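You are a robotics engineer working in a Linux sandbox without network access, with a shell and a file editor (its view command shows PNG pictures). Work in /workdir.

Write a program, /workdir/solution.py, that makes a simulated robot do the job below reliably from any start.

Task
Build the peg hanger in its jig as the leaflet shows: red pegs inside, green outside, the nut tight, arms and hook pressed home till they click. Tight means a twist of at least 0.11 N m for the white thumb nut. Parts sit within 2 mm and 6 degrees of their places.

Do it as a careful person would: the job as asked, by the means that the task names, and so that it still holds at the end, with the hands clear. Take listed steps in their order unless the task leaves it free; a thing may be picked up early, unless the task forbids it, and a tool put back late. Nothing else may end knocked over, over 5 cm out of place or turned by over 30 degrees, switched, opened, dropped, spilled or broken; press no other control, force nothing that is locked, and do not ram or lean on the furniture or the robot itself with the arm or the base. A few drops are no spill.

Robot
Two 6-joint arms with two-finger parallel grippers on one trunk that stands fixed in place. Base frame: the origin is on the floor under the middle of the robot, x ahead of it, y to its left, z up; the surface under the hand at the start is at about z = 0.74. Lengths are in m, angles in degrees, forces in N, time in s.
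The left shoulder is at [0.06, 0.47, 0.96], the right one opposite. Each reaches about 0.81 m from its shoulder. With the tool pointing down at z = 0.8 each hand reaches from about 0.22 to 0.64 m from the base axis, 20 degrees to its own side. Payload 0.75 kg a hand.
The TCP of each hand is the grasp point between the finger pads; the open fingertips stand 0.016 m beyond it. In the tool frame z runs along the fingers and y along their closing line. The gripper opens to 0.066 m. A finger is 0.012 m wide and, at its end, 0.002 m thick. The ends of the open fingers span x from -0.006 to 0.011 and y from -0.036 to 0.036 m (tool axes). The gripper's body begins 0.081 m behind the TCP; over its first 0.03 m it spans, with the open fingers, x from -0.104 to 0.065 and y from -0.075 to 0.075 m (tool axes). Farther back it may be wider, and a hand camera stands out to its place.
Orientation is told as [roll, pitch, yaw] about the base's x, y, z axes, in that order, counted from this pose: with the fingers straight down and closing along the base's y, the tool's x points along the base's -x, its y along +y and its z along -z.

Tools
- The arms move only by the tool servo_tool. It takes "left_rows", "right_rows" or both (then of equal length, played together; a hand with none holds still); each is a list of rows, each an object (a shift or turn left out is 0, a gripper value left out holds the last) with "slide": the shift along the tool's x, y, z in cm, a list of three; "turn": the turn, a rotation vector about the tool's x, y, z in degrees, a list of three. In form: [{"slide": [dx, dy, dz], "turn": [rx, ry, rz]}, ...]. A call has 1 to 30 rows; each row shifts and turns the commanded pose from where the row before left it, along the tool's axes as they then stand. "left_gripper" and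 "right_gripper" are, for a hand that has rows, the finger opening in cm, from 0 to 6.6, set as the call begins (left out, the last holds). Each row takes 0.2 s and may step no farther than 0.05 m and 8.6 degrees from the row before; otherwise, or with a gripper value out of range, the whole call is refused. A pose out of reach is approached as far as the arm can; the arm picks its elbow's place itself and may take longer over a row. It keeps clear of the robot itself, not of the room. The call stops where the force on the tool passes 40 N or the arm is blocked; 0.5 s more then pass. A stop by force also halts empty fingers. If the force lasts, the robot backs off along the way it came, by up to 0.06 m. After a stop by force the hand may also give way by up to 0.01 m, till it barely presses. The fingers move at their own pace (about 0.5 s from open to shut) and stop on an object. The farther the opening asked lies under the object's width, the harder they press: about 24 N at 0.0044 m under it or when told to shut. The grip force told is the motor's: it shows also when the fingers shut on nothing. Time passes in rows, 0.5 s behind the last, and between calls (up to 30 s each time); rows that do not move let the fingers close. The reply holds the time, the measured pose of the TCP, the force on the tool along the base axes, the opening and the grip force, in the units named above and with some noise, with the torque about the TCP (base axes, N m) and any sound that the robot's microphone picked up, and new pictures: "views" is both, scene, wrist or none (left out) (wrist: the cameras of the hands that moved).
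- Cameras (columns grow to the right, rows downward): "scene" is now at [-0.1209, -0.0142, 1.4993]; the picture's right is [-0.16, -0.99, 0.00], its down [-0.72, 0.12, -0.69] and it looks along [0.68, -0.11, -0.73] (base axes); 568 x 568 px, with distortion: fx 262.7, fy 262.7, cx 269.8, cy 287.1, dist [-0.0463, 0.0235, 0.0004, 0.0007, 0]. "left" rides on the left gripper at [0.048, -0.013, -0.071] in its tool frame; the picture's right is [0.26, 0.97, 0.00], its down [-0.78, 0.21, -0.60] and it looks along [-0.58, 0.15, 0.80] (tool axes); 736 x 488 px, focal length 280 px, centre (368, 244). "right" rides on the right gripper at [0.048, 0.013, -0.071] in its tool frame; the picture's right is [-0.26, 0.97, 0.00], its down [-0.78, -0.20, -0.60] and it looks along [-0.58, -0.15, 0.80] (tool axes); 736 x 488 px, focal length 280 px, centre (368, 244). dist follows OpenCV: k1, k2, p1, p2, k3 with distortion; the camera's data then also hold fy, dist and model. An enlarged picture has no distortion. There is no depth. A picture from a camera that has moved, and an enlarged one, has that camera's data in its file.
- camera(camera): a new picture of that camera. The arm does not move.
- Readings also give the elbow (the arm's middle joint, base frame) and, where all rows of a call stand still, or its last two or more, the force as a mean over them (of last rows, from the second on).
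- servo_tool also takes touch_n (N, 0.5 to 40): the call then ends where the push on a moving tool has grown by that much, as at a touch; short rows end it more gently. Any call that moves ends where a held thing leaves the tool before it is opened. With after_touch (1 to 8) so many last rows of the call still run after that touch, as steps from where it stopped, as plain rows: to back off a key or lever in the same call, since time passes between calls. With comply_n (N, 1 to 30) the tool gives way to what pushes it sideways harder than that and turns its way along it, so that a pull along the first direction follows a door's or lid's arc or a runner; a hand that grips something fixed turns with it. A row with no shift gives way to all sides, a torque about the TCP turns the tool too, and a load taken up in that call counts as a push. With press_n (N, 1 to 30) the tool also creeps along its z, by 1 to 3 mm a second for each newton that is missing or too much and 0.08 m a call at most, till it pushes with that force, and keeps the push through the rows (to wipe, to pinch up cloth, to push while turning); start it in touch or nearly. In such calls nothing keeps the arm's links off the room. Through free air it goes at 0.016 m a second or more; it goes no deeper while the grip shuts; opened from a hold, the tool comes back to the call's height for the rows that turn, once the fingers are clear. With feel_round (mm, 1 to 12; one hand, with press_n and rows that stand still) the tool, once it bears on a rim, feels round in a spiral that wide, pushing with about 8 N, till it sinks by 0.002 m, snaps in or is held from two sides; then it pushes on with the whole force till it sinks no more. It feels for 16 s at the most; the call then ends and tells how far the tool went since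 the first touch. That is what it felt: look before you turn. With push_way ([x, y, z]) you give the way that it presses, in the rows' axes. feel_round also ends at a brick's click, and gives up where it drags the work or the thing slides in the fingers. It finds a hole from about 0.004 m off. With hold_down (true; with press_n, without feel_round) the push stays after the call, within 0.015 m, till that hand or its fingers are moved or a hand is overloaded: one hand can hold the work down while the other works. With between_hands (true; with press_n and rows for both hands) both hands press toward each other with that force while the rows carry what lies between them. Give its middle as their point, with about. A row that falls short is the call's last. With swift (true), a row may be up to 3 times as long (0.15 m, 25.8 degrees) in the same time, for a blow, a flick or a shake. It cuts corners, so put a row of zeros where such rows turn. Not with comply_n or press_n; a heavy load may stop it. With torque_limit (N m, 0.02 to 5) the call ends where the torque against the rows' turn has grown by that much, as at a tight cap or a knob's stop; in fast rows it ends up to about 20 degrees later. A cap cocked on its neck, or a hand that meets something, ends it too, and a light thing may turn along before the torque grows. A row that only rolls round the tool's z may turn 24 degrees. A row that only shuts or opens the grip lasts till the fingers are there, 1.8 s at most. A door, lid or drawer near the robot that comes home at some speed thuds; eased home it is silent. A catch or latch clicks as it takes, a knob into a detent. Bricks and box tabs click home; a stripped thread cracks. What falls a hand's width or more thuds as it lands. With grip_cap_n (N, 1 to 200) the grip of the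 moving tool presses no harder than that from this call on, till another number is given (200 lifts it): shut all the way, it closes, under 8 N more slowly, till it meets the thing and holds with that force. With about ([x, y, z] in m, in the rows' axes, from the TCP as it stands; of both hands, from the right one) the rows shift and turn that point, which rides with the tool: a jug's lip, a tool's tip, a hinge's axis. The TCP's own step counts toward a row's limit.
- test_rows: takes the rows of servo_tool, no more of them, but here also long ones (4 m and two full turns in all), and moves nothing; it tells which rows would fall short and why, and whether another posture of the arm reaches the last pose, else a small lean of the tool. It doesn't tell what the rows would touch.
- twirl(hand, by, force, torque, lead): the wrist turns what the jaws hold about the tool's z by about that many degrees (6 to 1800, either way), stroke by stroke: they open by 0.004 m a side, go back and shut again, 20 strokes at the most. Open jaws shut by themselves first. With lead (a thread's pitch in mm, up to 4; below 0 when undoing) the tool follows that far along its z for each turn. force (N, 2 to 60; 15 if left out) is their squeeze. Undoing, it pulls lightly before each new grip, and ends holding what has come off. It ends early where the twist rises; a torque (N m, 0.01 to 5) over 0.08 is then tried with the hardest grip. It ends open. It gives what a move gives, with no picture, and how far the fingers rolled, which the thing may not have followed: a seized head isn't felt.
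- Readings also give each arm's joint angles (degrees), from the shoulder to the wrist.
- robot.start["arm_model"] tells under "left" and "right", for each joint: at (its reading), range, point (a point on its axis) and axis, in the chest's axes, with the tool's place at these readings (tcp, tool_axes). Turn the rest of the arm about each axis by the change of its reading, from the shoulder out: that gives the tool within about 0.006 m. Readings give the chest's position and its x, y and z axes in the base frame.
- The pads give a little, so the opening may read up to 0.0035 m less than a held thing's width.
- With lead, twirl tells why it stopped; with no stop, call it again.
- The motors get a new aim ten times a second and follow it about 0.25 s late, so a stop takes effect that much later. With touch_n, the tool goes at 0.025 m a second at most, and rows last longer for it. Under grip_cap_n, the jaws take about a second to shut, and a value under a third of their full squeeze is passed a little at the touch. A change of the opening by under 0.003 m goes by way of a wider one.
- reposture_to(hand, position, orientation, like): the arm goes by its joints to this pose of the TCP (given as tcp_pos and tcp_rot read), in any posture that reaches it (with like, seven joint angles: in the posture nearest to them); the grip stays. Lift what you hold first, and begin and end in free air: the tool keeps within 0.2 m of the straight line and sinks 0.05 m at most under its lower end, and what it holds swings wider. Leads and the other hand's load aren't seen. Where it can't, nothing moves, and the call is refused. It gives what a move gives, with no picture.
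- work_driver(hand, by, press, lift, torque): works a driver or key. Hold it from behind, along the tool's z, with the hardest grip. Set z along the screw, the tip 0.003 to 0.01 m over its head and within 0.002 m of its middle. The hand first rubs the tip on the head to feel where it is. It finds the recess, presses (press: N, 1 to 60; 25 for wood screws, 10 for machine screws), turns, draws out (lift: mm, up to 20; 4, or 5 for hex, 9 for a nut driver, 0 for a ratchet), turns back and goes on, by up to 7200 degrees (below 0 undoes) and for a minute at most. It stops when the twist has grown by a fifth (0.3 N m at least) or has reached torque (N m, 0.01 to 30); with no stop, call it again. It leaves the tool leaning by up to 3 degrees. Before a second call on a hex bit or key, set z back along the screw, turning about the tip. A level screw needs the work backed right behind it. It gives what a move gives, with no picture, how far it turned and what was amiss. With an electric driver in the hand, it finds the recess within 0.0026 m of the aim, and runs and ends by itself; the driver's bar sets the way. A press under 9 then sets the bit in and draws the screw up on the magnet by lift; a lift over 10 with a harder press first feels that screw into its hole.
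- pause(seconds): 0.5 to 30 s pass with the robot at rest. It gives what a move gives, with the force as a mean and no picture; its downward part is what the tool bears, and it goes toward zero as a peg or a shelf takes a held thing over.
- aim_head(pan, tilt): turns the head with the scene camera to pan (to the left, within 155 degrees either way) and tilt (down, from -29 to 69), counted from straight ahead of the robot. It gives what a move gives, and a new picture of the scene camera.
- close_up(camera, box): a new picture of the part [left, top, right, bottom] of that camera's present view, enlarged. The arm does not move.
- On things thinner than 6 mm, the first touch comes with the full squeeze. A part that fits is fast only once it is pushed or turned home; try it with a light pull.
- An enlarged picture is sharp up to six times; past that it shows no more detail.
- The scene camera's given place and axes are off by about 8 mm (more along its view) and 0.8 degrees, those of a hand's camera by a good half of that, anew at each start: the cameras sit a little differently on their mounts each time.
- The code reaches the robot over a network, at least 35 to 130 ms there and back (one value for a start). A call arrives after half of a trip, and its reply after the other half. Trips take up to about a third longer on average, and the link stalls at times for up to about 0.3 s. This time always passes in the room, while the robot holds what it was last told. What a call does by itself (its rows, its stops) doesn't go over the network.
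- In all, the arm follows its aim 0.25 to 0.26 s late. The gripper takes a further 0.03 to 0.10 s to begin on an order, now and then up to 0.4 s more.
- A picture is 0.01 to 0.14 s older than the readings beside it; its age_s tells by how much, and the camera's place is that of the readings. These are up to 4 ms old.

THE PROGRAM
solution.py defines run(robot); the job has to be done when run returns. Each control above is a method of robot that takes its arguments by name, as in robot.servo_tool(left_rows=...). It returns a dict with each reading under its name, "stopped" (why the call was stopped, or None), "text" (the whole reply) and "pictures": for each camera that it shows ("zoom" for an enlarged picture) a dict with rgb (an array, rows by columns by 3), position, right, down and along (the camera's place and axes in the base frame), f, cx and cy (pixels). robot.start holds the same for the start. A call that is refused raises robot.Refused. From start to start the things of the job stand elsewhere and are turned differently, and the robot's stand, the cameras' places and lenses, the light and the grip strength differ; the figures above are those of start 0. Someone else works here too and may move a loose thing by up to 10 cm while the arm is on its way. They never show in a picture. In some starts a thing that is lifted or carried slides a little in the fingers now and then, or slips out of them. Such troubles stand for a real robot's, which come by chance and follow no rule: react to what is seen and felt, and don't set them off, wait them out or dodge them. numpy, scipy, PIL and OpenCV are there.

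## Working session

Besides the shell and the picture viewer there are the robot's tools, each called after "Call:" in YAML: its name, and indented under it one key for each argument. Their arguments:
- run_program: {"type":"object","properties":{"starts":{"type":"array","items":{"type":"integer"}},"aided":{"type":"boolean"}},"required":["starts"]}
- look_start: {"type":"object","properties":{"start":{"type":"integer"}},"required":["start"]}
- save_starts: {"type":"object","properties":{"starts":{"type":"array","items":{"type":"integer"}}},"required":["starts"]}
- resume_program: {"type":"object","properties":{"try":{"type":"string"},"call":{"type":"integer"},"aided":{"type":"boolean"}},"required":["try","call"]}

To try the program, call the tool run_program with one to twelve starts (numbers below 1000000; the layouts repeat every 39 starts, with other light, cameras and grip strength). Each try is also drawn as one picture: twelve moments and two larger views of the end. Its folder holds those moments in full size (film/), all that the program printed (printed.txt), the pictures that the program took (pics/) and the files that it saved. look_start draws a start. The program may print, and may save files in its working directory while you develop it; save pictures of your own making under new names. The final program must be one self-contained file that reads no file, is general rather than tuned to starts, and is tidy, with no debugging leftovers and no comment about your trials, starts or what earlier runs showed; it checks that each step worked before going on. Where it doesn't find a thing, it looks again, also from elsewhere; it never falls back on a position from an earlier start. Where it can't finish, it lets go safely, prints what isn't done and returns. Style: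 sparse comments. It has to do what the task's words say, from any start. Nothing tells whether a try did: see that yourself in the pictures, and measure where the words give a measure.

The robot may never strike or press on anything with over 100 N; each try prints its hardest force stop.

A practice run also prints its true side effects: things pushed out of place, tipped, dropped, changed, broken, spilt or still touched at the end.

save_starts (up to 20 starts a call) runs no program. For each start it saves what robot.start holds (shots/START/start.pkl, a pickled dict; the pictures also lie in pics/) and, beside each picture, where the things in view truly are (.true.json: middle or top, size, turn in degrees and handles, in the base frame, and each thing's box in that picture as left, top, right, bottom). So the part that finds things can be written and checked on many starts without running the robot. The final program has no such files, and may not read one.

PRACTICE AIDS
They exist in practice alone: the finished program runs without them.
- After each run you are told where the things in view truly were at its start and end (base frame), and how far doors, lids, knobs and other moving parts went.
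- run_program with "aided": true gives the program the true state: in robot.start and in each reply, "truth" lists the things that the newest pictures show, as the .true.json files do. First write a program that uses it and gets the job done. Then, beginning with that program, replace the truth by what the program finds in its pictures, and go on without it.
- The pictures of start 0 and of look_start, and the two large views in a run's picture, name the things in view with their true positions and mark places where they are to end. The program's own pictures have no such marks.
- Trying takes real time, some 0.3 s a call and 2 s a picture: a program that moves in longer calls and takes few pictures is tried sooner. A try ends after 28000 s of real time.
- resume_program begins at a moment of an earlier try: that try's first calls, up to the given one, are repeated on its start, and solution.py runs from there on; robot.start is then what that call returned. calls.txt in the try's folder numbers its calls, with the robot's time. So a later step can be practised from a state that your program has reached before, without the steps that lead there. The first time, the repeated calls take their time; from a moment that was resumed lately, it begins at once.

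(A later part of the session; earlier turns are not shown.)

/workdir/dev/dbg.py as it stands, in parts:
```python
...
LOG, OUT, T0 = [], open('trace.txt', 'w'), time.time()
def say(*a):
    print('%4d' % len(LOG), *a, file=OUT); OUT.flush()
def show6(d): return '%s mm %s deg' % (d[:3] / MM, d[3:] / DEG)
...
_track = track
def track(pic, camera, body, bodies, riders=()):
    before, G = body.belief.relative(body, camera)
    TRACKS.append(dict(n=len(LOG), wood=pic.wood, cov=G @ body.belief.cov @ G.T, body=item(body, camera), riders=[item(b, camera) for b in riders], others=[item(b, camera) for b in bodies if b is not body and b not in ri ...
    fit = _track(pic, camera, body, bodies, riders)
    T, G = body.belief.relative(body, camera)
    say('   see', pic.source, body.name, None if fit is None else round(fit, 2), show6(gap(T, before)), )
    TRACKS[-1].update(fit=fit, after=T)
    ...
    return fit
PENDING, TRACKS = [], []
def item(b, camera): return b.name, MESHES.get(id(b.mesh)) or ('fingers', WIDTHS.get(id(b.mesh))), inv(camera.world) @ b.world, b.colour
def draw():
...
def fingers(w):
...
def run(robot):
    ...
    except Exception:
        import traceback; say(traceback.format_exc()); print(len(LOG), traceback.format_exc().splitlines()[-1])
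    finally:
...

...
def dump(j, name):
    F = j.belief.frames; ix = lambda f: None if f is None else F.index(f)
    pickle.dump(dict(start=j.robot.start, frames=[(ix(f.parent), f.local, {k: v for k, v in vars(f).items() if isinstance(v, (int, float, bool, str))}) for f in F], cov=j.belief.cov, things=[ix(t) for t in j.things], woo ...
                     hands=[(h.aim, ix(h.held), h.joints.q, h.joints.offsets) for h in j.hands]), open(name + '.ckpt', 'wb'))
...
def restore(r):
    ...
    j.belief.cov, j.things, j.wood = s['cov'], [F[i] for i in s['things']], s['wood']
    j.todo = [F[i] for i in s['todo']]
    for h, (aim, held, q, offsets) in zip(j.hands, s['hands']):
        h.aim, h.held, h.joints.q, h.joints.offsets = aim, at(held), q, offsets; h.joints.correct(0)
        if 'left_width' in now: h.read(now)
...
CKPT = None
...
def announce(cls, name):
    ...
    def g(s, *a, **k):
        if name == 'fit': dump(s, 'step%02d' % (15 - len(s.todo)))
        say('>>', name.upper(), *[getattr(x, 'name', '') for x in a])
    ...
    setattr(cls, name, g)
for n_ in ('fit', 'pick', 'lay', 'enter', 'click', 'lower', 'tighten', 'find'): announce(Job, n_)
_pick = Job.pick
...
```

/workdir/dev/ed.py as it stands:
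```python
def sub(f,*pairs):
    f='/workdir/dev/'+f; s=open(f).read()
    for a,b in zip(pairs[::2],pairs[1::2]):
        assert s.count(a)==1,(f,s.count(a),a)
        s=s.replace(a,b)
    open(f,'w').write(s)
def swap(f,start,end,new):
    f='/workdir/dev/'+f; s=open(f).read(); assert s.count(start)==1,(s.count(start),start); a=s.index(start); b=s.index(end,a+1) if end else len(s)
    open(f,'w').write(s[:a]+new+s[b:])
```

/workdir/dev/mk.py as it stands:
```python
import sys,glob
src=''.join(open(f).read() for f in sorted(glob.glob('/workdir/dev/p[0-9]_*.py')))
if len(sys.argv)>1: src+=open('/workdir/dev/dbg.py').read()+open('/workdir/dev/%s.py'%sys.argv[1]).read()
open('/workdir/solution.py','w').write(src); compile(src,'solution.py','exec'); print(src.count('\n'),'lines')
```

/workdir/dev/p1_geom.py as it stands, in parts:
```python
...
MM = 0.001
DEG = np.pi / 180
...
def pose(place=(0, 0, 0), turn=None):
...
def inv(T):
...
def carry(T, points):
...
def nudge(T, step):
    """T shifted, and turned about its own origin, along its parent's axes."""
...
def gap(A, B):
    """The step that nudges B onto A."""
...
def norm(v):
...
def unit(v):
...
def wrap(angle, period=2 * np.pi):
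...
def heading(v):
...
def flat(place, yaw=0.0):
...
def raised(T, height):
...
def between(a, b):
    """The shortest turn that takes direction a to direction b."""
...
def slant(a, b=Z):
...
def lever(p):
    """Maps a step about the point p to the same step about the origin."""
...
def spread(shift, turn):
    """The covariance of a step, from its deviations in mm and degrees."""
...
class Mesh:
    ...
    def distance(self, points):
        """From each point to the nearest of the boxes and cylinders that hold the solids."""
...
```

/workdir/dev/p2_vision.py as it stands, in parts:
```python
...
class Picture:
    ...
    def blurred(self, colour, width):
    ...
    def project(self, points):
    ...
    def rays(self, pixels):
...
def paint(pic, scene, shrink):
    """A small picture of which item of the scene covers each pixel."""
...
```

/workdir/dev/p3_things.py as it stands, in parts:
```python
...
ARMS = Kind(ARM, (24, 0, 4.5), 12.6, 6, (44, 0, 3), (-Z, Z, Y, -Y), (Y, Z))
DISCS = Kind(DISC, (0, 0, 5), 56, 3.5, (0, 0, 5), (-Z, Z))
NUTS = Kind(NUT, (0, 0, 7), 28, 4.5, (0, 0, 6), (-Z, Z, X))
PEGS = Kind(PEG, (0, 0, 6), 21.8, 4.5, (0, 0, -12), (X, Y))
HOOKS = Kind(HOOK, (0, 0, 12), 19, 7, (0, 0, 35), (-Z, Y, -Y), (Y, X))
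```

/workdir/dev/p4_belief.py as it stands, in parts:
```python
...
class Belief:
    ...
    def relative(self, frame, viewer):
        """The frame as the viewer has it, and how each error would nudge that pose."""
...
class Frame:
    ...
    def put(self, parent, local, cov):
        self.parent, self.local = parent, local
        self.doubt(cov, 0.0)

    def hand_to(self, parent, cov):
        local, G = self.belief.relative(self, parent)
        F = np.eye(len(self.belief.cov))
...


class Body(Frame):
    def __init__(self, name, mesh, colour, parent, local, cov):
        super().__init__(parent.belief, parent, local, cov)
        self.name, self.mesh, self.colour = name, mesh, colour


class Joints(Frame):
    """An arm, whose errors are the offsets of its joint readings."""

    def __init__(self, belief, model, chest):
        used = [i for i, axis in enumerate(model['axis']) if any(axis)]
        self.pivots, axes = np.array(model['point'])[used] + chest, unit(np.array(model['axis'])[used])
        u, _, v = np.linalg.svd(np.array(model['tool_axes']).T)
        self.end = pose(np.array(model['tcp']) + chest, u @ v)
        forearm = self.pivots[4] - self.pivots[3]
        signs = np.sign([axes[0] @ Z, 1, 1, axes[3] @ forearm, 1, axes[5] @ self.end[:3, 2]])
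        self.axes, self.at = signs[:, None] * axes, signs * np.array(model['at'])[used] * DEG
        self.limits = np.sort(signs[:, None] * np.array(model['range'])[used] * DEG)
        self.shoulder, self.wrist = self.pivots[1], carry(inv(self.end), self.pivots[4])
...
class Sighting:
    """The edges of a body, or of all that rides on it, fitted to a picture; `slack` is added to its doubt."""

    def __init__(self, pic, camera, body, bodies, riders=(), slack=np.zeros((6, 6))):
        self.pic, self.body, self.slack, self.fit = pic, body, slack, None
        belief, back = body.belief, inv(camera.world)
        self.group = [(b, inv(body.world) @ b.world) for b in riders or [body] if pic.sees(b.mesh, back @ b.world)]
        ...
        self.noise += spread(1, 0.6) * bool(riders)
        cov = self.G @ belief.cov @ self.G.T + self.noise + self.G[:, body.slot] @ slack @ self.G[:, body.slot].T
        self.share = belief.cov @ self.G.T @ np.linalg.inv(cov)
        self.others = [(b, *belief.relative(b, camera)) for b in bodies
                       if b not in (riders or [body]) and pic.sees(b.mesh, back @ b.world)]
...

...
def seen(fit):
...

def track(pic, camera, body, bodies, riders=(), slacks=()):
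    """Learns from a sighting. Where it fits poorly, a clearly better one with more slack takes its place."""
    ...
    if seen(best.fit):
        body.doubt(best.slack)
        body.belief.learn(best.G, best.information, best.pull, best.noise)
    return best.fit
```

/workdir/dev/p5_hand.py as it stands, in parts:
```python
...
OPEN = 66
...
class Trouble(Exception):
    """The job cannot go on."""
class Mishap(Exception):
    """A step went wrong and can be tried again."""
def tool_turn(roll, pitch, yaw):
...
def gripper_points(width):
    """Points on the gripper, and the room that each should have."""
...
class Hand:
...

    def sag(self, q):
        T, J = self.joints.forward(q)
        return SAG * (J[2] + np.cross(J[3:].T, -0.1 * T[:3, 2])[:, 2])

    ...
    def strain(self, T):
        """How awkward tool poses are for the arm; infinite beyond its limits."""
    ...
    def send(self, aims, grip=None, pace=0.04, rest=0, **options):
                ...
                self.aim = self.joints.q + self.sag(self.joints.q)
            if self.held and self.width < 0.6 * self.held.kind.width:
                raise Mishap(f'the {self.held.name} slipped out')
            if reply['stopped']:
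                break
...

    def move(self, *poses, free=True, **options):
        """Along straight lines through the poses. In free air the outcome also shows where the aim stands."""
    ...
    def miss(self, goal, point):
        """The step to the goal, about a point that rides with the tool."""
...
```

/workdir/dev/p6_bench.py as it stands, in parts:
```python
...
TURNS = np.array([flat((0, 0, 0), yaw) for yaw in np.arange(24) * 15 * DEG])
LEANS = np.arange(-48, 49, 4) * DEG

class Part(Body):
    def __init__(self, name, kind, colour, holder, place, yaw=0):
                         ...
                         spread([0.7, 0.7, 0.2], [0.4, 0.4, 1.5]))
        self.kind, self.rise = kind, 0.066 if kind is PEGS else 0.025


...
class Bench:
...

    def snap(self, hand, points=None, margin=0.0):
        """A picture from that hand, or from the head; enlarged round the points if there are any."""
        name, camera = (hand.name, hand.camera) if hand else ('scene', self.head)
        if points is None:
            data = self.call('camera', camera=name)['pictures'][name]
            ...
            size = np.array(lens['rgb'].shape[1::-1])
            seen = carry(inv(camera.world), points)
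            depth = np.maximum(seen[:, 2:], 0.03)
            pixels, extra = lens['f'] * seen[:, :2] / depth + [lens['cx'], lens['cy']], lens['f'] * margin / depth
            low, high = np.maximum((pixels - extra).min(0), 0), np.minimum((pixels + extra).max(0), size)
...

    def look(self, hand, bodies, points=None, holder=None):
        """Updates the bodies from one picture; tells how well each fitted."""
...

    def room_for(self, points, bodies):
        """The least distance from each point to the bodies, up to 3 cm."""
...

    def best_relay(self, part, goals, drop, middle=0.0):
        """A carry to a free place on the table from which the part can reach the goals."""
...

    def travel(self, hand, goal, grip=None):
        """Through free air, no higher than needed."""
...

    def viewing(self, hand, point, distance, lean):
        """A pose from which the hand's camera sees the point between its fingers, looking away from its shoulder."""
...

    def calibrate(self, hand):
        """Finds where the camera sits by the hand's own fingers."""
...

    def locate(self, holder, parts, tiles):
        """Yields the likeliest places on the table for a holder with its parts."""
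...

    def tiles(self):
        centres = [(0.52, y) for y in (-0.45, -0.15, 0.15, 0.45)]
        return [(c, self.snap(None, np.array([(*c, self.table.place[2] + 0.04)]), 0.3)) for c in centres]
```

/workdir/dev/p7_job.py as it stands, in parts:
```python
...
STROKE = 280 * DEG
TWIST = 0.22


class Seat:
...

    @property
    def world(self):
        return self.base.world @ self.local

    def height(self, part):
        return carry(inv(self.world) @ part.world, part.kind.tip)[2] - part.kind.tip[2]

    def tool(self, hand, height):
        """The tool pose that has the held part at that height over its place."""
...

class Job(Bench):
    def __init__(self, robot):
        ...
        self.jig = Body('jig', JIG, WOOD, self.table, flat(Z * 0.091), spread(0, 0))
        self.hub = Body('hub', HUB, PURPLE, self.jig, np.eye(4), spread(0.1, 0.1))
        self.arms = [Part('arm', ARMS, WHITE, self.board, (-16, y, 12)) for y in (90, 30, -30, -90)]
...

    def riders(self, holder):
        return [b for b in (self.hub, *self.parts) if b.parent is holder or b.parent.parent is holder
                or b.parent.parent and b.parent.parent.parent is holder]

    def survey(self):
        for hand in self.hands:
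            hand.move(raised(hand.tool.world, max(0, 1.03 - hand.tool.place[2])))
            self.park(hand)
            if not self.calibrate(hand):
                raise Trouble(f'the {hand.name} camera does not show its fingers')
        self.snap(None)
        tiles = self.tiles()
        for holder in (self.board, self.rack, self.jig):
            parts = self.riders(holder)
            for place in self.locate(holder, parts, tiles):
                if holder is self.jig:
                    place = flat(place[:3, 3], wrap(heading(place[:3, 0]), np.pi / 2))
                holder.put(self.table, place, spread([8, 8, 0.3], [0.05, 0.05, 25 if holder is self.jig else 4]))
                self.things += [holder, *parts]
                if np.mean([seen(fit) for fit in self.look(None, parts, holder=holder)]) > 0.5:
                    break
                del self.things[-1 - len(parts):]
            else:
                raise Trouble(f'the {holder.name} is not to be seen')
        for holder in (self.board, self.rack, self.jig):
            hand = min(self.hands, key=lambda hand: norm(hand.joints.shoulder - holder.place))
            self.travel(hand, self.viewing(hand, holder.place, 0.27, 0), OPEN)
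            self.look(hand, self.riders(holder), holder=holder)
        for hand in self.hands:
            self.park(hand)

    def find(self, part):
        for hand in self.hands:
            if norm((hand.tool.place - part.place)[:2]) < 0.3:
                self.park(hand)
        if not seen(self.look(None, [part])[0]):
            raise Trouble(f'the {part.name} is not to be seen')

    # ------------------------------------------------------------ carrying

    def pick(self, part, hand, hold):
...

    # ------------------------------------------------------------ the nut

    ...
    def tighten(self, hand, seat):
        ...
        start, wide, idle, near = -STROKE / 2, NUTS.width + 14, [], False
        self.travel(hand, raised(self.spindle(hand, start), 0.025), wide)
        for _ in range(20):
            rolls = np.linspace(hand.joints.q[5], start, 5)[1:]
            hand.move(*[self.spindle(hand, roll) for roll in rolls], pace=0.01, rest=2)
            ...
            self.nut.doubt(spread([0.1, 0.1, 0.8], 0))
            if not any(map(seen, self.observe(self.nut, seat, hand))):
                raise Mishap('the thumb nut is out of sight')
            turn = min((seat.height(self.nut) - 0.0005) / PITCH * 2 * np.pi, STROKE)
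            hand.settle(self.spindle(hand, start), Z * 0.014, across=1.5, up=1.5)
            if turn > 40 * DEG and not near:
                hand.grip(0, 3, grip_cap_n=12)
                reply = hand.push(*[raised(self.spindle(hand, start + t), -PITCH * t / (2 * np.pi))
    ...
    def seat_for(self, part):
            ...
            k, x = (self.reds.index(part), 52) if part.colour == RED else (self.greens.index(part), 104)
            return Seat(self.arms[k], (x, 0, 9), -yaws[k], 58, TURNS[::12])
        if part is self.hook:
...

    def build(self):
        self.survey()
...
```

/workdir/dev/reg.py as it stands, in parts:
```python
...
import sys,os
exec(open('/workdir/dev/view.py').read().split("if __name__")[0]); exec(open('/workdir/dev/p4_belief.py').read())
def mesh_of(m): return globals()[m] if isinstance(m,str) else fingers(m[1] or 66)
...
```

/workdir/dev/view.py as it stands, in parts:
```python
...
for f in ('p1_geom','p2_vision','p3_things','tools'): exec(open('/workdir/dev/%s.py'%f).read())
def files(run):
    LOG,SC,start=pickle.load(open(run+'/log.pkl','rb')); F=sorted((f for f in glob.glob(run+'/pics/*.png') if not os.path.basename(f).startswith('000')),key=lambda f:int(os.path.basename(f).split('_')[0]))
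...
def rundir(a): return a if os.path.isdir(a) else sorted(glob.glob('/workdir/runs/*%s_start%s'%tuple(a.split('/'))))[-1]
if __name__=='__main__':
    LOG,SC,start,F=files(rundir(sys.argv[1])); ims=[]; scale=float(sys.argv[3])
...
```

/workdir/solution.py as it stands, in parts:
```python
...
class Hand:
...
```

```bash
cd /workdir/dev; cp -r /workdir/dev /workdir/tmp/dev_014; python3 - <<'E'
from ed import *
sub('p4_belief.py',
'''; `slack` is added to its doubt."""

    def __init__(self, pic, camera, body, bodies, riders=(), slack=np.zeros((6, 6))):
        self.pic, self.body, self.slack, self.fit = pic, body, slack, None
''','''. `slack` is a frame and more doubt for it."""

    def __init__(self, pic, camera, body, bodies, riders=(), slack=None):
        self.pic, self.fit = pic, None
        self.frame, self.slack = slack or (body, spread(0, 0))
''',
'''        cov = self.G @ belief.cov @ self.G.T + self.noise + self.G[:, body.slot] @ slack @ self.G[:, body.slot].T
        self.share = belief.cov @ self.G.T @ np.linalg.inv(cov)
''','''        errors = belief.cov.copy()
        errors[self.frame.slot, self.frame.slot] += self.slack
        cov = self.G @ errors @ self.G.T + self.noise
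        self.share = errors @ self.G.T @ np.linalg.inv(cov)
''','        body.doubt(best.slack)\n','        best.frame.doubt(best.slack)\n',
'''class Body(Frame):
    def __init__(self, name, mesh, colour, parent, local, cov):
        super().__init__(parent.belief, parent, local, cov)
        self.name, self.mesh, self.colour = name, mesh, colour
''','''class Body(Frame):
    def __init__(self, name, mesh, colour, parent, local, cov):
        super().__init__(parent.belief, parent, local, cov)
        self.name, self.mesh, self.colour = name, mesh, colour

    @property
    def middle(self):
        return carry(self.world, self.mesh.middle)

    @property
    def points(self):
        return carry(self.world, self.mesh.skin)

    @property
    def base(self):
        """The lowest of the things that it rides on, short of the table."""
        return self.parent.base if isinstance(self.parent.parent, Body) else self
''')
swap('p4_belief.py','    def hand_to(','\nclass Body','')
sub('p4_belief.py','        self.doubt(cov, 0.0)\n\n\nclass','        self.doubt(cov, 0.0)\n\n\nclass')
sub('p5_hand.py','''            if self.held and self.width < 0.6 * self.held.kind.width:
                raise Mishap(f'the {self.held.name} slipped out')
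''','''            if self.held and self.emptied:
                raise Mishap(f'the {self.held.name} slipped out')
''','''    def sag(self, q):
''','''    @property
    def emptied(self):
        return self.width < 0.5 * self.held.kind.width

    def sag(self, q):
''')
swap('p6_bench.py','    def look(self','    def room_for','''    def slacks(self, body):
        """The ways in which a thing may have shifted unseen."""
        if any(hand.held is body for hand in self.hands):
            about = lever(body.local[:3, :3] @ body.kind.pinch)
            return [(body, about @ spread([s, s / 2, s], [s, 3 * s, s]) @ about.T) for s in (2, 6)]
        return [(body.base, spread([4, 4, 0], [0, 0, 3])), (body, spread(2, 4))]

    def look(self, hand, bodies, points=None, holder=None):
        """Updates the bodies from one picture; tells how well each fitted."""
        camera, doubt = self.eye(hand), 0
        for body in bodies:
            G = self.belief.relative(body, camera)[1]
            doubt = max(doubt, np.sqrt(np.trace((G @ self.belief.cov @ G.T)[:2, :2])))
        pic = self.snap(hand, np.vstack([b.points for b in bodies]) if points is None else points, 0.01 + 2 * doubt)
        if holder:
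            track(pic, camera, holder, self.visible(hand), bodies, self.slacks(holder)[:1])
        return [track(pic, camera, body, self.visible(hand), slacks=self.slacks(body)) for body in bodies]

''')
sub('p6_bench.py','''    def snap(self, hand''','''    def eye(self, hand):
        return hand.camera if hand else self.head

    def snap(self, hand''','''        name, camera = (hand.name, hand.camera) if hand else ('scene', self.head)
''','''        name = hand.name if hand else 'scene'
''','''            seen = carry(inv(camera.world), points)
            depth = np.maximum(seen[:, 2:], 0.03)
            pixels, extra = lens['f'] * seen[:, :2] / depth''','''            points = carry(inv(self.eye(hand).world), points)
            depth = np.maximum(points[:, 2:], 0.03)
            pixels, extra = lens['f'] * points[:, :2] / depth''',
'''        self.kind, self.rise = kind, 0.066 if kind is PEGS else 0.025
''','''        self.kind, self.rise, self.fast = kind, 0.066 if kind is PEGS else 0.025, False
        self.origin = holder, self.local, self.rise
''')
swap('p6_bench.py','    def best_relay(','    def travel(','''    def free_spots(self, part, rest, middle=0.0):
        """Poses with room round them on the table between the arms; those that look alike come together."""
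        others = self.obstacles(part, self.table)
        for x in (0.3, 0.33, 0.36, 0.39):
            for y in middle + np.arange(-2, 3) * 0.03:
                spots = flat((x, y, self.table.place[2])) @ TURNS[::2] @ rest
                for group in [spots] if part.kind in (DISCS, NUTS) else spots[:, None]:
                    if self.room_for(carry(group[0], part.mesh.skin), others).min() > 0.025:
                        yield group

    def best_relay(self, part, goals, drop, middle=0.0):
        """A carry to a free place on the table from which the part can reach the goals."""
        options = []
        for group in self.free_spots(part, part.kind.rests[0], middle):
            cost = self.best_carry(part, part.world, part.rise, group, 0.025, False)[0]
            if cost < np.inf:
                options.append((cost + self.best_carry(part, group[0], 0.025, goals, drop, False)[0], group))
        best = np.inf, None, None, None
        for cost, group in sorted(options, key=lambda option: option[0])[:12]:
            if cost < best[0]:
                cost, *carrying = self.best_carry(part, part.world, part.rise, group, 0.025)
                if cost < best[0]:
                    cost += self.best_carry(part, carrying[2], 0.025, goals, drop)[0]
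                if cost < best[0]:
                    best = cost, *carrying
        return best

    def best_goal(self, hand, goals, drop):
        """The cheapest (cost, goal) for the part as it sits in the fingers."""
        part, best = hand.held, (np.inf, None)
        places = goals @ inv(part.local)
        costs = np.maximum(hand.strain(places), hand.strain(raised(places, drop)))
        for k in np.argsort(costs)[:100]:
            if costs[k] < best[0]:
                cost = costs[k] + self.crowding(places[k], part.kind.width + 8, self.obstacles(part))
                best = min(best, (cost, goals[k]), key=lambda option: option[0])
        return best

''')
swap('p6_bench.py','    def viewing(','    def calibrate(','''    def view(self, hand, point, distance=0.33, lean=0, swing=0):
        """Goes where the hand's camera sees the point between its fingers, looking away from its shoulder."""
        eye = hand.camera.local[:3, 3]
        sight = unit(-eye)
        yaw = heading(point - hand.joints.shoulder) - heading(tool_turn(0, -lean, 0) @ sight)
        R = tool_turn(0, -lean, yaw / DEG + swing)
        self.travel(hand, pose(point - R @ (eye + distance * sight), R), None if hand.held else OPEN)

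    def nearest(self, point):
        return min(self.hands, key=lambda hand: norm(hand.joints.shoulder - point) + bool(hand.held))

''')
swap('p6_bench.py','    def locate(',None,'''    def tiles(self):
        centres = [(0.5, y) for y in (-0.45, -0.15, 0.15, 0.45)]
        return [(c, self.snap(None, np.array([(*c, self.table.place[2] + 0.04)]), 0.3)) for c in centres]

    def strays(self, pic, camera, colour, width):
        """A map of the patches of that colour and width which no known thing accounts for."""
        back = inv(camera.world)
        known = paint(pic, [(b.mesh, back @ b.world, 0) for b in self.things if b.colour == colour], 1) >= 0
        free = 1 - cv2.dilate(known.astype(np.float32), np.ones((7, 7)))
        return (pic.blurred(colour, width) - 0.7 * pic.blurred(colour, 5 * width)) * free

    def sweep(self, pic, camera, dots, tries):
        """From tries (x, y, z, yaw), the score and pose that put most of the (map, points) pairs on their patches."""
        random, back = np.random.default_rng(1), inv(camera.world)
        for n in range(5):
            turns = Rotation.from_rotvec(tries[:, 3:] * Z).as_matrix().transpose(0, 2, 1)
            score = 0
            for patches, points in dots:
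                pixels = pic.project(carry(back, points @ turns + tries[:, None, :3])).astype(np.float32)
                score = score + cv2.remap(patches, pixels, None, cv2.INTER_LINEAR).mean(1)
            kept = tries[np.argsort(-score)[:40]]
            tries = np.repeat(kept, 30, 0) + 0.6 ** n * random.normal(size=(1200, 4)) * [0.008, 0.008, 0, 0.1]
        return score.max(), flat(kept[0, :3], kept[0, 3])

    def locate(self, holder, parts, tiles):
        """The likeliest poses on the table for a holder with its parts."""
        random, found = np.random.default_rng(1), []
        for centre, pic in tiles:
            maps = {colour: self.strays(pic, self.head, colour, 6) for colour in {p.colour for p in parts}}
            dots = [(maps[p.colour], carry(inv(holder.world), random.permutation(p.points)[:14])) for p in parts]
            tries = np.r_[centre, holder.place[2], 0] + random.uniform(-1, 1, (30000, 4)) * [0.2, 0.16, 0, np.pi]
            found.append(self.sweep(pic, self.head, dots, tries))
        return [T for _, T in sorted(found, key=lambda option: -option[0])]

    def spot(self, part, pic, hand):
        """Searches a picture for a part lying about, in any of its rests and on anything. Gives the best (fit, pose)."""
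        camera, random, found = self.eye(hand), np.random.default_rng(2), []
        eye, top, others = camera.place, self.table.place[2], self.obstacles(part)
        scale = pic.f * -camera.world[2, 2] / (eye[2] - top)
        patches = self.strays(pic, camera, part.colour, max(2, round(0.005 * scale)))
        peaks = cv2.GaussianBlur(patches, (0, 0), 0.006 * scale)
        for _ in range(8):
            row, column = np.unravel_index(peaks.argmax(), peaks.shape)
            if peaks[row, column] < 0.05:
                break
            cv2.circle(peaks, (int(column), int(row)), int(scale * max(part.mesh.radius, 0.03)), 0, -1)
            ray = camera.world[:3, :3] @ pic.rays(np.array([[column, row]]))[0]
            for level in top + LEVELS:
                point = eye + ray * (level + 0.008 - eye[2]) / min(ray[2], -0.05)
                if not 0.1 < point[0] < 0.8 or self.room_for(point[None], others)[0] > 0.015 + 0.015 * (level > top + 0.05):
                    continue
                for rest in part.kind.rests:
                    points = carry(rest, random.permutation(part.mesh.skin)[:40])
                    yaws = random.uniform(-np.pi, np.pi, (1500, 1))
                    places = point - Rotation.from_rotvec(yaws * Z).apply(random.choice(points, 1500))
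                    score, T = self.sweep(pic, camera, [(patches, points)], np.c_[places[:, :2], np.full(1500, level), yaws])
                    room = self.room_for(carry(T @ rest, part.mesh.skin), others).min()
                    found.append((score - 20 * abs(room), T @ rest))
        best = 0, None
        for _, T in sorted(found, key=lambda option: -option[0])[:16]:
            part.put(self.table, inv(self.table.world) @ T, LYING)
            sighting = Sighting(pic, camera, part, self.visible(hand))
            if (sighting.fit or 0) > best[0]:
                best = sighting.fit, camera.world @ nudge(sighting.T, sighting.step)
        return best
''')
sub('p6_bench.py','''LEANS = np''','''LEVELS = np.array([0, 9, 16.5, 75, 100]) * MM
LYING = spread(4, [5, 5, 8])
LEANS = np''')
swap('p7_job.py','    def tool(self, hand, height)','    def tool(self, hand, height)'[:0]+'class Job','''    def offset(self, part):
        return norm(carry(inv(self.world) @ part.world, part.kind.tip)[:2])

    def has(self, part, height=0.002):
        return (self.offset(part) < 0.003 and abs(self.height(part)) < height
                and slant(part.world[:3, 2], self.world[:3, 2]) < 6 * DEG)

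    def tool(self, hand, height):
        """The tool pose that has the held part at that height over its place."""
        return self.base.world @ raised(self.local, height) @ inv(hand.held.local)


''')
swap('p7_job.py','    def riders(self','    # ------------------------------------------------------------ the nut','''    def riders(self, holder):
        return [b for b in (self.hub, *self.parts) if b.base is holder and (b in self.things or holder not in self.things)]

    def confirm(self, hand, holder):
        parts = self.riders(holder)
        fits = [seen(fit) for fit in self.look(hand, parts, holder=holder) if fit is not None]
        return bool(fits) and np.mean(fits) > 0.5

    def discover(self, holder, tiles):
        """Finds a holder anywhere on the table by the parts that ride on it."""
        parts, last = self.riders(holder), holder.local
        self.things = [b for b in self.things if b not in (holder, *parts)]
        places = self.locate(holder, parts, tiles)
        self.things += [holder, *parts]
        for place in places:
            yaw = heading(place[:3, 0])
            if holder is self.jig:
                yaw = heading(last[:3, 0]) + wrap(yaw - heading(last[:3, 0]), np.pi / 2)
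            holder.put(self.table, flat((*place[:2, 3], last[2, 3]), yaw),
                       spread([8, 8, 0.3], [0.05, 0.05, 25 if holder is self.jig else 4]))
            if self.confirm(None, holder):
                return True
        holder.put(self.table, last, SHOVE)
        return False

    def survey(self):
        for hand in self.hands:
            hand.move(raised(hand.tool.world, max(0, 1.03 - hand.tool.place[2])))
            self.park(hand)
            if not self.calibrate(hand):
                raise Trouble(f'the {hand.name} camera does not show its fingers')
        self.snap(None)
        tiles = self.tiles()
        for holder in self.holders:
            if not self.discover(holder, tiles):
                raise Trouble(f'the {holder.name} is not to be seen')
        for holder in self.holders:
            self.view(self.nearest(holder.place), holder.place, 0.27)
            self.confirm(self.nearest(holder.place), holder)
        for hand in self.hands:
            self.park(hand)

    def review(self):
        """Follows the holders that are no longer where they were."""
        for hand in self.hands:
            self.park(hand)
        for holder in self.holders:
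            if (holder is self.jig or len(self.riders(holder)) > 1) and not self.confirm(None, holder):
                if not self.discover(holder, self.tiles()) and holder is self.jig:
                    raise Trouble('the hub is not to be seen in its jig')

    def find(self, part, seat):
        for hand in self.hands:
            if norm((hand.tool.place - part.place)[:2]) < 0.3:
                self.park(hand)
        if part in self.things and (self.look(None, [part])[0] or 0) > 0.6:
            return
        self.review()
        if part not in self.things:
            self.things.append(part)
        before = part.parent, part.local, part.rise
        for parent, local, rise in (before, part.origin, (seat.base, seat.local, seat.entry + 0.01)):
            part.put(parent, local, spread(1.5, 2))
            part.rise = rise
            if (self.look(None, [part])[0] or 0) > 0.7:
                return
        self.hunt(part, carry(before[0].world, before[1][:3, 3]))

    def outlooks(self, point):
        """Yields (hand or None, picture) of the table, at first near the point, then from the hands' own cameras."""
        point = np.r_[point[:2], self.table.place[2]]
        yield None, self.snap(None, point[None], 0.16)
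        for _, pic in self.tiles():
            yield None, pic
        for place in (point, *[(x, y, point[2]) for x in (0.55, 0.35) for y in (-0.15, -0.45, 0.15)]):
            for hand in self.hands:
                if norm(hand.joints.shoulder - place) < 0.85:
                    self.make_way(hand, place)
                    self.view(hand, np.array(place), 0.38, 10)
                    yield hand, self.snap(hand, np.array([place]), 0.2)

    def hunt(self, part, point):
        part.rise = 0.025
        for hand, pic in self.outlooks(point):
            self.things = [b for b in self.things if b is not part]
            fit, T = self.spot(part, pic, hand)
            if fit < 0.6:
                continue
            middle = carry(T, part.mesh.middle)
            near = self.nearest(middle)
            self.make_way(near, middle)
            self.view(near, middle, 0.3)
            fit, T = self.spot(part, self.snap(near, middle[None], part.mesh.radius + 0.04), near)
            if fit > 0.65:
                part.put(self.table, inv(self.table.world) @ T, LYING)
                self.things.append(part)
                self.look(near, [part])
            self.park(near)
            if fit > 0.65:
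                self.look(None, [part])
                return
        raise Trouble(f'the {part.name} is not to be seen')

    # ------------------------------------------------------------ carrying

    def pick(self, part, hand, hold):
        wide = min(part.kind.width + 14, OPEN)
        self.make_way(hand, part.place)
        self.travel(hand, raised(part.world @ hold, 0.05), OPEN)
        for height in (0.02, 0):
            if not seen(self.look(hand, [part])[0]):
                raise Mishap(f'the {part.name} is not where it was')
            hand.move(raised(part.world @ hold, height), grip=wide, pace=0.008 + height, rest=1)
        hand.settle(part.world @ hold, Z * 0.012, across=1.5, up=1.2)
        hand.grip(0, 3, grip_cap_n=200)
        part.base.doubt(SHOVE)
        if abs(hand.width - part.kind.width) > 4.5:
            hand.grip(wide)
            raise Mishap(f'the {part.name} is not in the fingers')
        part.origin = part.parent, part.local, part.rise
        T = inv(hand.tool.world) @ part.world
        centre = carry(T, part.kind.pinch)
        line = unit(T[:3, :3] @ hold[:3, 1] if part.kind is ARMS else np.cross(T[:3, 2], np.cross(Y, T[:3, 2])))
        R = between(line, Y) @ T[:3, :3]
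        part.put(hand.tool, pose(centre * [1, 0, 1] - R @ part.kind.pinch, R), spread([1, 0.4, 1], [1.5, 3, 1.5]))
        hand.held = part
        hand.move(raised(hand.tool.world, part.rise), pace=0.012, rest=1)
        self.regard(hand)

    def regard(self, hand):
        """Sees how the held part sits in the fingers."""
        hand.held.doubt(spread([0.4, 0.15, 0.4], [0.4, 1.2, 0.4]))
        return seen(self.look(hand, [hand.held])[0])

    def lay(self, hand, goal):
        part = hand.held
        self.make_way(hand, goal[:3, 3])
        self.travel(hand, raised(goal, 0.025) @ inv(part.local))
        self.regard(hand)
        tool = goal @ inv(part.local)
        tool = raised(tool, max(0, self.table.place[2] - carry(tool, gripper_points(round(hand.width))[0])[:, 2].min()))
        hand.move(raised(tool, 0.005), pace=0.012, rest=1)
        hand.settle(raised(tool, 0.004), part.local[:3, 3], across=4, up=2)
        hand.move(raised(tool, -0.002), pace=0.004, free=False, rest=1)
        lying = pose(np.r_[part.place[:2], goal[2, 3]], goal[:3, :3])
        self.release(hand, self.table, inv(self.table.world) @ lying, spread([3, 3, 0.3], [0.4, 0.4, 4]), 0.025)
        self.park(hand)

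    def release(self, hand, parent, local, cov, rise):
        part, hand.held = hand.held, None
        part.put(parent, local, cov)
        part.rise = rise
        hand.grip(part.kind.width + 10, 3)
        hand.move(raised(hand.tool.world, 0.09 if part.kind is HOOKS else 0.05), pace=0.015)

    def set_down(self, hand):
        """Lays the held part on the table: on one of its rests if it can, else as it hangs."""
        part = hand.held
        hanging = pose(turn=tool_turn(0, 0, 0)) @ pose(turn=part.local[:3, :3])
        hanging = raised(hanging, 0.004 - carry(hanging, part.mesh.points)[:, 2].min())
        for rest in (*part.kind.rests, hanging):
            goals = [goal for group in self.free_spots(part, rest) for goal in group]
            goal = self.best_goal(hand, np.reshape(goals, (-1, 4, 4)), 0.025)[1]
            if goal is not None:
                return self.lay(hand, goal)
        raise Trouble(f'there is no room to lay the {part.name} down')

    def relay(self, part, seat, middle=0.0):
        _, hand, hold, goal = self.best_relay(part, seat.world @ seat.turns, seat.entry + 0.015, middle)
        if hand is None:
            raise Trouble(f'there is no way to grip the {part.name}')
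        self.pick(part, hand, hold)
        self.lay(hand, goal)

    def fetch(self, part, seat):
        """Gets the part into a hand that can take it to its seat, by way of the table if need be."""
        for _ in range(8):
            goals, drop = seat.world @ seat.turns, seat.entry + 0.015
            for hand in self.hands:
                if hand.held:
                    cost, goal = self.best_goal(hand, goals, drop)
                    if hand.held is part and cost < 45:
                        seat.local = inv(seat.base.world) @ goal
                        return hand
                    self.set_down(hand)
            self.find(part, seat)
            if self.is_home(part, seat):
                return None
            cost, hand, hold, _ = self.best_carry(part, part.world, part.rise, goals, drop)
            if cost < 25:
                self.pick(part, hand, hold)
            else:
                self.relay(part, seat)
        raise Mishap(f'the {part.name} cannot be brought to its place')

    def withdraw(self):
        """After a mishap: lifts the hands clear, and looks at what they hold."""
        for hand in self.hands:
            part = hand.held
            if part and hand.emptied:
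                hand.held = None
                part.put(self.table, inv(self.table.world) @ part.world, LYING)
                self.things.remove(part)
            if hand.tool.place[2] < self.hub.place[2] + 0.12:
                hand.move(raised(hand.tool.world, 0.075), pace=0.012, free=False)
        self.review()
        for hand in self.hands:
            if hand.held and not self.regard(hand):
                self.set_down(hand)

    # ------------------------------------------------------------ fitting

    def is_home(self, part, seat):
        return seat.has(part, 0.014 if part is self.nut else 0.002) and (part.fast or part.kind not in (ARMS, HOOKS))

    def observe(self, part, seat, hand):
        """Both hands' cameras on what lies round the seat, and on the part; tells how well each saw the part."""
        mouth = carry(seat.world, part.kind.tip + Z * seat.entry)
        around = [b for b in self.riders(self.jig) if b is not part and b.mesh.distance(carry(inv(b.world), [mouth])) < 0.03]
        points = np.vstack([part.points, mouth + 0.03 * np.vstack([np.eye(3), -np.eye(3)])])
        fits = np.array([[fit or 0 for fit in self.look(eye, [*around, part], points)] for eye in (hand, self.other(hand))])
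        if fits[:, :-1].max() < 0.5:
            raise Mishap(f'the place for the {part.name} is not where it was')
        return fits[:, -1]

    def enter(self, hand, seat):
        """Brings the held part's leading end into its seat, while the other hand's camera watches."""
        part, place, watcher = hand.held, seat.world[:3, 3], self.other(hand)
        self.make_way(hand, place)
        self.travel(hand, seat.tool(hand, seat.entry + 0.018))
        for lean, swing in VIEWS:
            self.view(watcher, place, 0.33, lean, swing)
            part.doubt(spread([0.4, 0.15, 0.4], [0.4, 1.2, 0.4]))
            fits = self.observe(part, seat, hand)
            if seen(fits[1]):
                break
        watched = seen(fits[1])
        if not watched and fits[0] < 0.75:
            raise Mishap(f'the {part.name} is not to be seen in the fingers')
        for attempt in range(8):
            hand.move(seat.tool(hand, seat.entry + 0.005), pace=0.005, free=not attempt, rest=1)
            part.doubt(spread(0.3, 0.8))
            if not seen(self.observe(part, seat, hand).max()):
                break
            tip = carry(part.local, part.kind.tip)
            hand.settle(seat.tool(hand, seat.entry + 0.004), tip, across=1.4 if part.kind is PEGS else 1.0, up=1.8)
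            below = seat.tool(hand, seat.entry - 0.005)
            hand.move(below, pace=0.002, free=False, rest=1)
            for _ in range(5):
                if seat.height(part) < seat.entry - 0.0025:
                    part.doubt(spread(0.3, 0.8))
                    self.observe(part, seat, hand)
                    if seat.height(part) < seat.entry - 0.0015 and seat.offset(part) < 0.0035:
                        return
                    break
                hand.trim(np.r_[1.5 * hand.miss(below, tip)[:2], -0.001, 0, 0, 0], tip)
        raise Mishap(f'the {part.name} does not go in')

    def click(self, hand, seat):
        part, self.sounds = hand.held, ''
        for force in (3, 8, 14, 20):
            hand.push(seat.tool(hand, 0), force=force)
            if 'snap' in self.sounds:
                part.fast = True
                break
        hand.push(seat.tool(hand, seat.height(part)), force=0)
        if not part.fast:
            raise Mishap(f'the {part.name} does not click')

    def lower(self, hand, seat, stop):
        part = hand.held
        for height in np.linspace(seat.entry - 0.003, stop, int((seat.entry - stop) / 0.012) + 2)[1:]:
            hand.move(seat.tool(hand, height), pace=0.004, free=False, rest=1)
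            if seat.height(part) > height + 0.006:
                raise Mishap(f'the {part.name} sticks')

    def fit(self, part, seat):
        hand = self.fetch(part, seat)
        if hand:
            self.enter(hand, seat)
            if part.kind in (ARMS, HOOKS):
                self.click(hand, seat)
            else:
                self.lower(hand, seat, {DISCS: -0.001, NUTS: 0.0095, PEGS: 0.002}[part.kind])
            local = raised(seat.local, 0.0115 * (part is self.nut))
            self.release(hand, seat.base, local, spread([0.5, 0.5, 1], 1.5 if part.kind is PEGS else 0.6), seat.entry + 0.01)
            self.jig.doubt(SHOVE)
            if not (seen(self.observe(part, seat, hand).max()) and self.is_home(part, seat)):
                raise Mishap(f'the {part.name} is not seated')
        if part is self.nut:
            hand = hand or self.nearest(part.place)
            self.tighten(hand, seat)
        self.todo.remove(part)
        if hand:
            self.park(hand)

''')
sub('p7_job.py','''        self.hub = Body(''','''        self.holders = self.board, self.rack, self.jig
        self.hub = Body(''','TWIST = 0.22\n','TWIST = 0.22\nVIEWS = (30, 0), (20, 25), (20, -25)\n',
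'''        self.travel(hand, raised(self.spindle(hand, start), 0.025), wide)
''','''        self.travel(hand, raised(self.spindle(hand, start), 0.025), wide)
        self.view(self.other(hand), self.nut.place, 0.33, *VIEWS[0])
''','''            if not any(map(seen, self.observe(self.nut, seat, hand))):
''','''            if not seen(self.observe(self.nut, seat, hand).max()):
''','''            if turn > 40 * DEG and not near:
''','''            if turn > 40 * DEG and not (near and seat.height(self.nut) < 0.003):
''','58, TURNS[::12])','58, TURNS[::12 if part.parent is self.rack else 1])')
swap('p7_job.py','    def build(self',None,'''    def set_hook_aside(self, seat):
        """The hook stands in the way of the gripper on the board."""
        hook = self.hook
        for hand in self.hands:
            if hand.held:
                return self.set_down(hand)
        self.find(hook, seat)
        if hook.parent is self.board:
            self.relay(hook, seat, -0.15)

    def persist(self, step):
        for attempt in range(8):
            try:
                if attempt:
                    self.withdraw()
                return step()
            except Mishap as mishap:
                last = mishap
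                print(f'{mishap}; trying again')
        raise Trouble(last)

    def build(self):
        if not self.things[1:]:
            self.survey()
            self.persist(lambda: self.set_hook_aside(self.seat_for(self.hook)))
        while self.todo:
            self.persist(lambda: self.fit(self.todo[0], self.seat_for(self.todo[0])))
        for hand in self.hands:
            self.park(hand)
''')
sub('dbg.py','def track(pic, camera, body, bodies, riders=()):','def track(pic, camera, body, bodies, riders=(), slacks=()):','_track(pic, camera, body, bodies, riders)','_track(pic, camera, body, bodies, riders, slacks)',
"say('   see', pic.source, body.name, None if fit is None else round(fit, 2), show6(gap(T, before)), )","say('   see', pic.source, body.name, None if fit is None else round(fit, 2), show6(gap(T, before)), ('TRIED ' + str(TRIED)) if len(TRIED) > 1 else '')",
"    before, G = body","    TRIED.clear(); before, G = body",
"PENDING, TRACKS = [], []\n","""PENDING, TRACKS, TRIED = [], [], []
_solve = Sighting.solve
def solve(s, *a):
    f = _solve(s, *a); TRIED.append(f and round(float(f), 2)); return f
Sighting.solve = solve
_spot = Bench.spot
def spot(s, part, pic, hand):
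    TRIED.clear(); t = time.time(); fit, T = _spot(s, part, pic, hand)
    say('SPOT', part.name, hand and hand.name, round(fit, 2), *(() if T is None else (carry(T, part.mesh.middle) / MM, 'up', T[2, :3] * 10)), TRIED, round(time.time() - t, 1)); return fit, T
Bench.spot = spot
_print = print
def print(*a):
    if a and 'file' not in str(a): say('PRINT', *a)
    _print(len(LOG), *a)
""","print('%4d' % len(LOG), *a, file=OUT)","_print('%4d' % len(LOG), *a, file=OUT)","print(len(LOG), traceback","print(traceback",
"'tighten', 'find')","'tighten', 'find', 'hunt', 'review', 'withdraw', 'set_down', 'discover')",
"if name == 'fit': dump(s, 'step%02d' % (15 - len(s.todo)))","if name in ('fit', 'withdraw'): dump(s, 'c%04d' % len(LOG))",
"vars(f).items() if isinstance(v, (int, float, bool, str))}) for f in F]","vars(f).items() if isinstance(v, (int, float, bool, str))}) for f in F], origins=[(ix(p.origin[0]), *p.origin[1:]) for p in j.parts]",
"    j.todo = [F[i] for i in s['todo']]\n","    j.todo = [F[i] for i in s['todo']]\n    for p, o in zip(j.parts, s['origins']): p.origin = (F[o[0]], *o[1:])\n")
E
python3 mk.py e0; cat sim0.py; sed -n '/class Frame/,/class Body/p' p4_belief.py | tail -12
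```

```text
1738 lines
# crude offline check of the planner (no pictures)
import sys,pickle,os
os.chdir('/workdir/tmp'); exec(open('/workdir/solution.py').read())
import json
class R: pass
for s in map(int,sys.argv[1:]):
    r=R(); r.start=pickle.load(open('/workdir/shots/%d/start.pkl'%s,'rb')); j=Job(r)
    th=json.load(open('/workdir/shots/%d/pics/000_scene.true.json'%s))['things']
    nut=[t for t in th if 'nut' in t['name']][0]; arm=[t for t in th if 'arm' in t['name']][0]; yaw=arm['yaw']*DEG
    j.board.local=flat([*nut['centre'][:2],0.009],yaw)@flat([0.08,0,0]); j.rack.local=flat([0.57,-0.45,0.075]); j.jig.local=flat([0.555,-0.15,0.091])
    j.things+=[j.board,j.rack,j.jig,j.hub,*j.arms,j.disc,j.nut,j.hook,*j.reds,*j.greens]
    say=print; H=j.hub.world
    def do(part,goals,drop,relay=True,final=True):
        t=time.time()
        if relay:
            plan=j.best_relay(part,goals,drop,-0.15*(part is j.hook)); tell(part.name+' relay %.1fs'%(time.time()-t),plan,part); part.put(j.room,plan[3],spread(1,1)); part.rise=0.025
        if final:
            t=time.time(); plan=j.best_carry(part,part.world,part.rise,goals,drop); tell(part.name+' %.1fs'%(time.time()-t),plan,part); part.put(j.room,goals[0] if plan[3] is None else plan[3],spread(1,1))
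    hk=(H@flat(Z*0.033,-np.pi/2))[None]
    do(j.hook,hk,0.03,final=False)
    for a,y in zip(j.arms,(0,90,-90,180)): do(a,(H@flat((0,0,0),y*DEG)@flat(X*0.02))[None],0.025)
    do(j.disc,H@flat(Z*0.009)@TURNS,0.05); do(j.nut,H@flat(Z*0.02)@TURNS,0.035)
    for pegs,x in ((j.reds,0.072),(j.greens,0.124)):
        for p,y in zip(pegs,(0,90,-90,180)): do(p,flat(carry(H@flat((0,0,0),y*DEG),[x,0,0.009]))[None]@TURNS[::12],0.066,False)
    do(j.hook,hk,0.03,False)

    def doubt(self, cov, keep=1.0):
        self.belief.cov[self.slot] *= keep
        self.belief.cov[:, self.slot] *= keep
        self.belief.cov[self.slot, self.slot] += cov

    def put(self, parent, local, cov):
        self.parent, self.local = parent, local
        self.doubt(cov, 0.0)


class Body(Frame):
```

```bash
cd /workdir/dev; sed -i "s/s\['origins'\])/s.get('origins', []))/" dbg.py; python3 mk.py e0; cat > spot0.py <<'E'
# spot0.py RUN ckpt partindex n n ...
import sys,os
os.chdir('/workdir/tmp'); exec(open('/workdir/solution.py').read()); print=_print
v=open('/workdir/dev/view.py').read(); exec(open('/workdir/dev/tools.py').read()); exec(v[v.index('def files'):v.index('if __name__')])
d=rundir(sys.argv[1]); L,SC,start,F=files(d); CKPT=d+'/'+sys.argv[2]+'.ckpt'
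class R: start={}
j=restore(R()); say=print; part=eval('j.'+sys.argv[3]); j.things=[b for b in j.things if b is not part]; ims=[]
for n in map(int,sys.argv[4:]):
    name=L[n-1]['kw']['camera']; hand={'left':j.hands[0],'right':j.hands[1]}.get(name); p=load_pic(F[n],j.wood[name])
    if hand: hand.sense(p.told@inv(hand.mount))
    fit,T=j.spot(part,p,hand)
    ims.append(overlay(p,[(part.mesh,inv(j.eye(hand).world)@T,part.colour)]) if T is not None else p.raw)
save(ims,3)
E
grep -E "see scene|CKPT" ../runs/014_start1/trace.txt | awk '{print $1,$3,$4}' | head -22 | tr '\n' ';'; python3 spot0.py 014/1 step00 'arms[0]' 73 74 76;  python3 spot0.py 014/1 step04 'disc' 287 289; python3 spot0.py 014/1 step14 'hook' 802 804;  python3 spot0.py 014/1 step00 'nut' 25 26 27
```

```text
1738 lines
26 scene board;26 scene cover;26 scene arm;26 scene arm;26 scene arm;26 scene arm;26 scene thumb;26 scene hook;27 scene rack;27 scene red;27 scene red;27 scene red;27 scene red;27 scene green;27 scene green;27 scene green;27 scene green;28 scene jig;28 scene hub;55 step00 ;56 scene arm;72 scene arm;SPOT cover disc None 1.0 [331.66   2.09 743.57] up [-0.29  0.02 10.  ] [0.94, 0.97, 1.0, 0.87, 0.92, 0.94, 0.93, 1.0, 0.81, 0.85, 0.49, 0.49, 0.49, 0.49, 0.49, 0.5] 1.4
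SPOT cover disc right 0.91 [331.57   2.01 743.29] up [ -0.11  -0.23 -10.  ] [0.88, 0.88, 0.91, 0.87, 0.91, 0.85, 0.87, 0.91, 0.89, 0.91, 0.15, 0.16, 0.14, 0.13, 0.16, 0.12] 2.5
SPOT hook None 0.86 [328.71 -89.6  784.96] up [ 0.05  0.07 10.  ] [0.86, 0.38, 0.25, 0.24, 0.24, 0.26, 0.83, 0.68, 0.78, 0.85, 0.23, 0.23, 0.24, 0.27, 0.24, 0.21] 1.1
SPOT hook right 0.64 [330.2  -90.67 784.68] up [-0.04  0.03 10.  ] [0.64, 0.28, 0.13, 0.63, 0.13, 0.08, 0.12, 0.21, 0.2, 0.23, 0.18, 0.1, 0.1, 0.13, 0.25, 0.16] 2.2
SPOT thumb nut None 0.62 [502.64 647.24 751.72] up [-10.     0.04  -0.09] [0.62, 0.15, None, None, 0.26, 0.3, 0.25, 0.29, 0.3, 0.49, 0.29, 0.29, 0.21, 0.54, None, 0.11] 1.7
SPOT thumb nut None 1.0 [502.83 147.06 746.68] up [-0.27 -0.11 10.  ] [0.88, 0.63, 0.91, 0.89, 0.89, 0.74, 0.88, 1.0, 0.78, 1.0, 0.36, 0.38, 0.05, 0.3, 0.06, 0.09] 1.7
SPOT thumb nut None 0 [None, None, None, None, None, None, None, None, None, None, None, None] 0.3Traceback (most recent call last):
  File "/workdir/dev/spot0.py", line 9, in <module>
    name=L[n-1]['kw']['camera']; hand={'left':j.hands[0],'right':j.hands[1]}.get(name); p=load_pic(F[n],j.wood[name])
         ~~~~~~~~~~~~^^^^^^^^^^
KeyError: 'camera'
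```

```bash
cd /workdir/dev; python3 - <<'E'
from ed import *
sub('p3_things.py','(0, 0, 6), (-Z, Z, X))','(0, 0, 6), (-Z, X))')
sub('p6_bench.py','''            if (sighting.fit or 0) > best[0]:
                best = sighting.fit, camera''','''            fit = (sighting.fit or 0) - 0.06 * (T[2, 2] < -0.8)
            if fit > best[0]:
                best = fit, camera''')
sub('p7_job.py','''            if fit > 0.65:
                part.put(''','''            sure = fit > 0.7 or seen(fit) and norm(carry(T, part.mesh.middle) - middle) < 0.015
            if sure:
                part.put(''','''            if fit > 0.65:
                self.look(None''','''            if sure:
                self.look(None''')
E
python3 mk.py e0
```

```text
1740 lines
```

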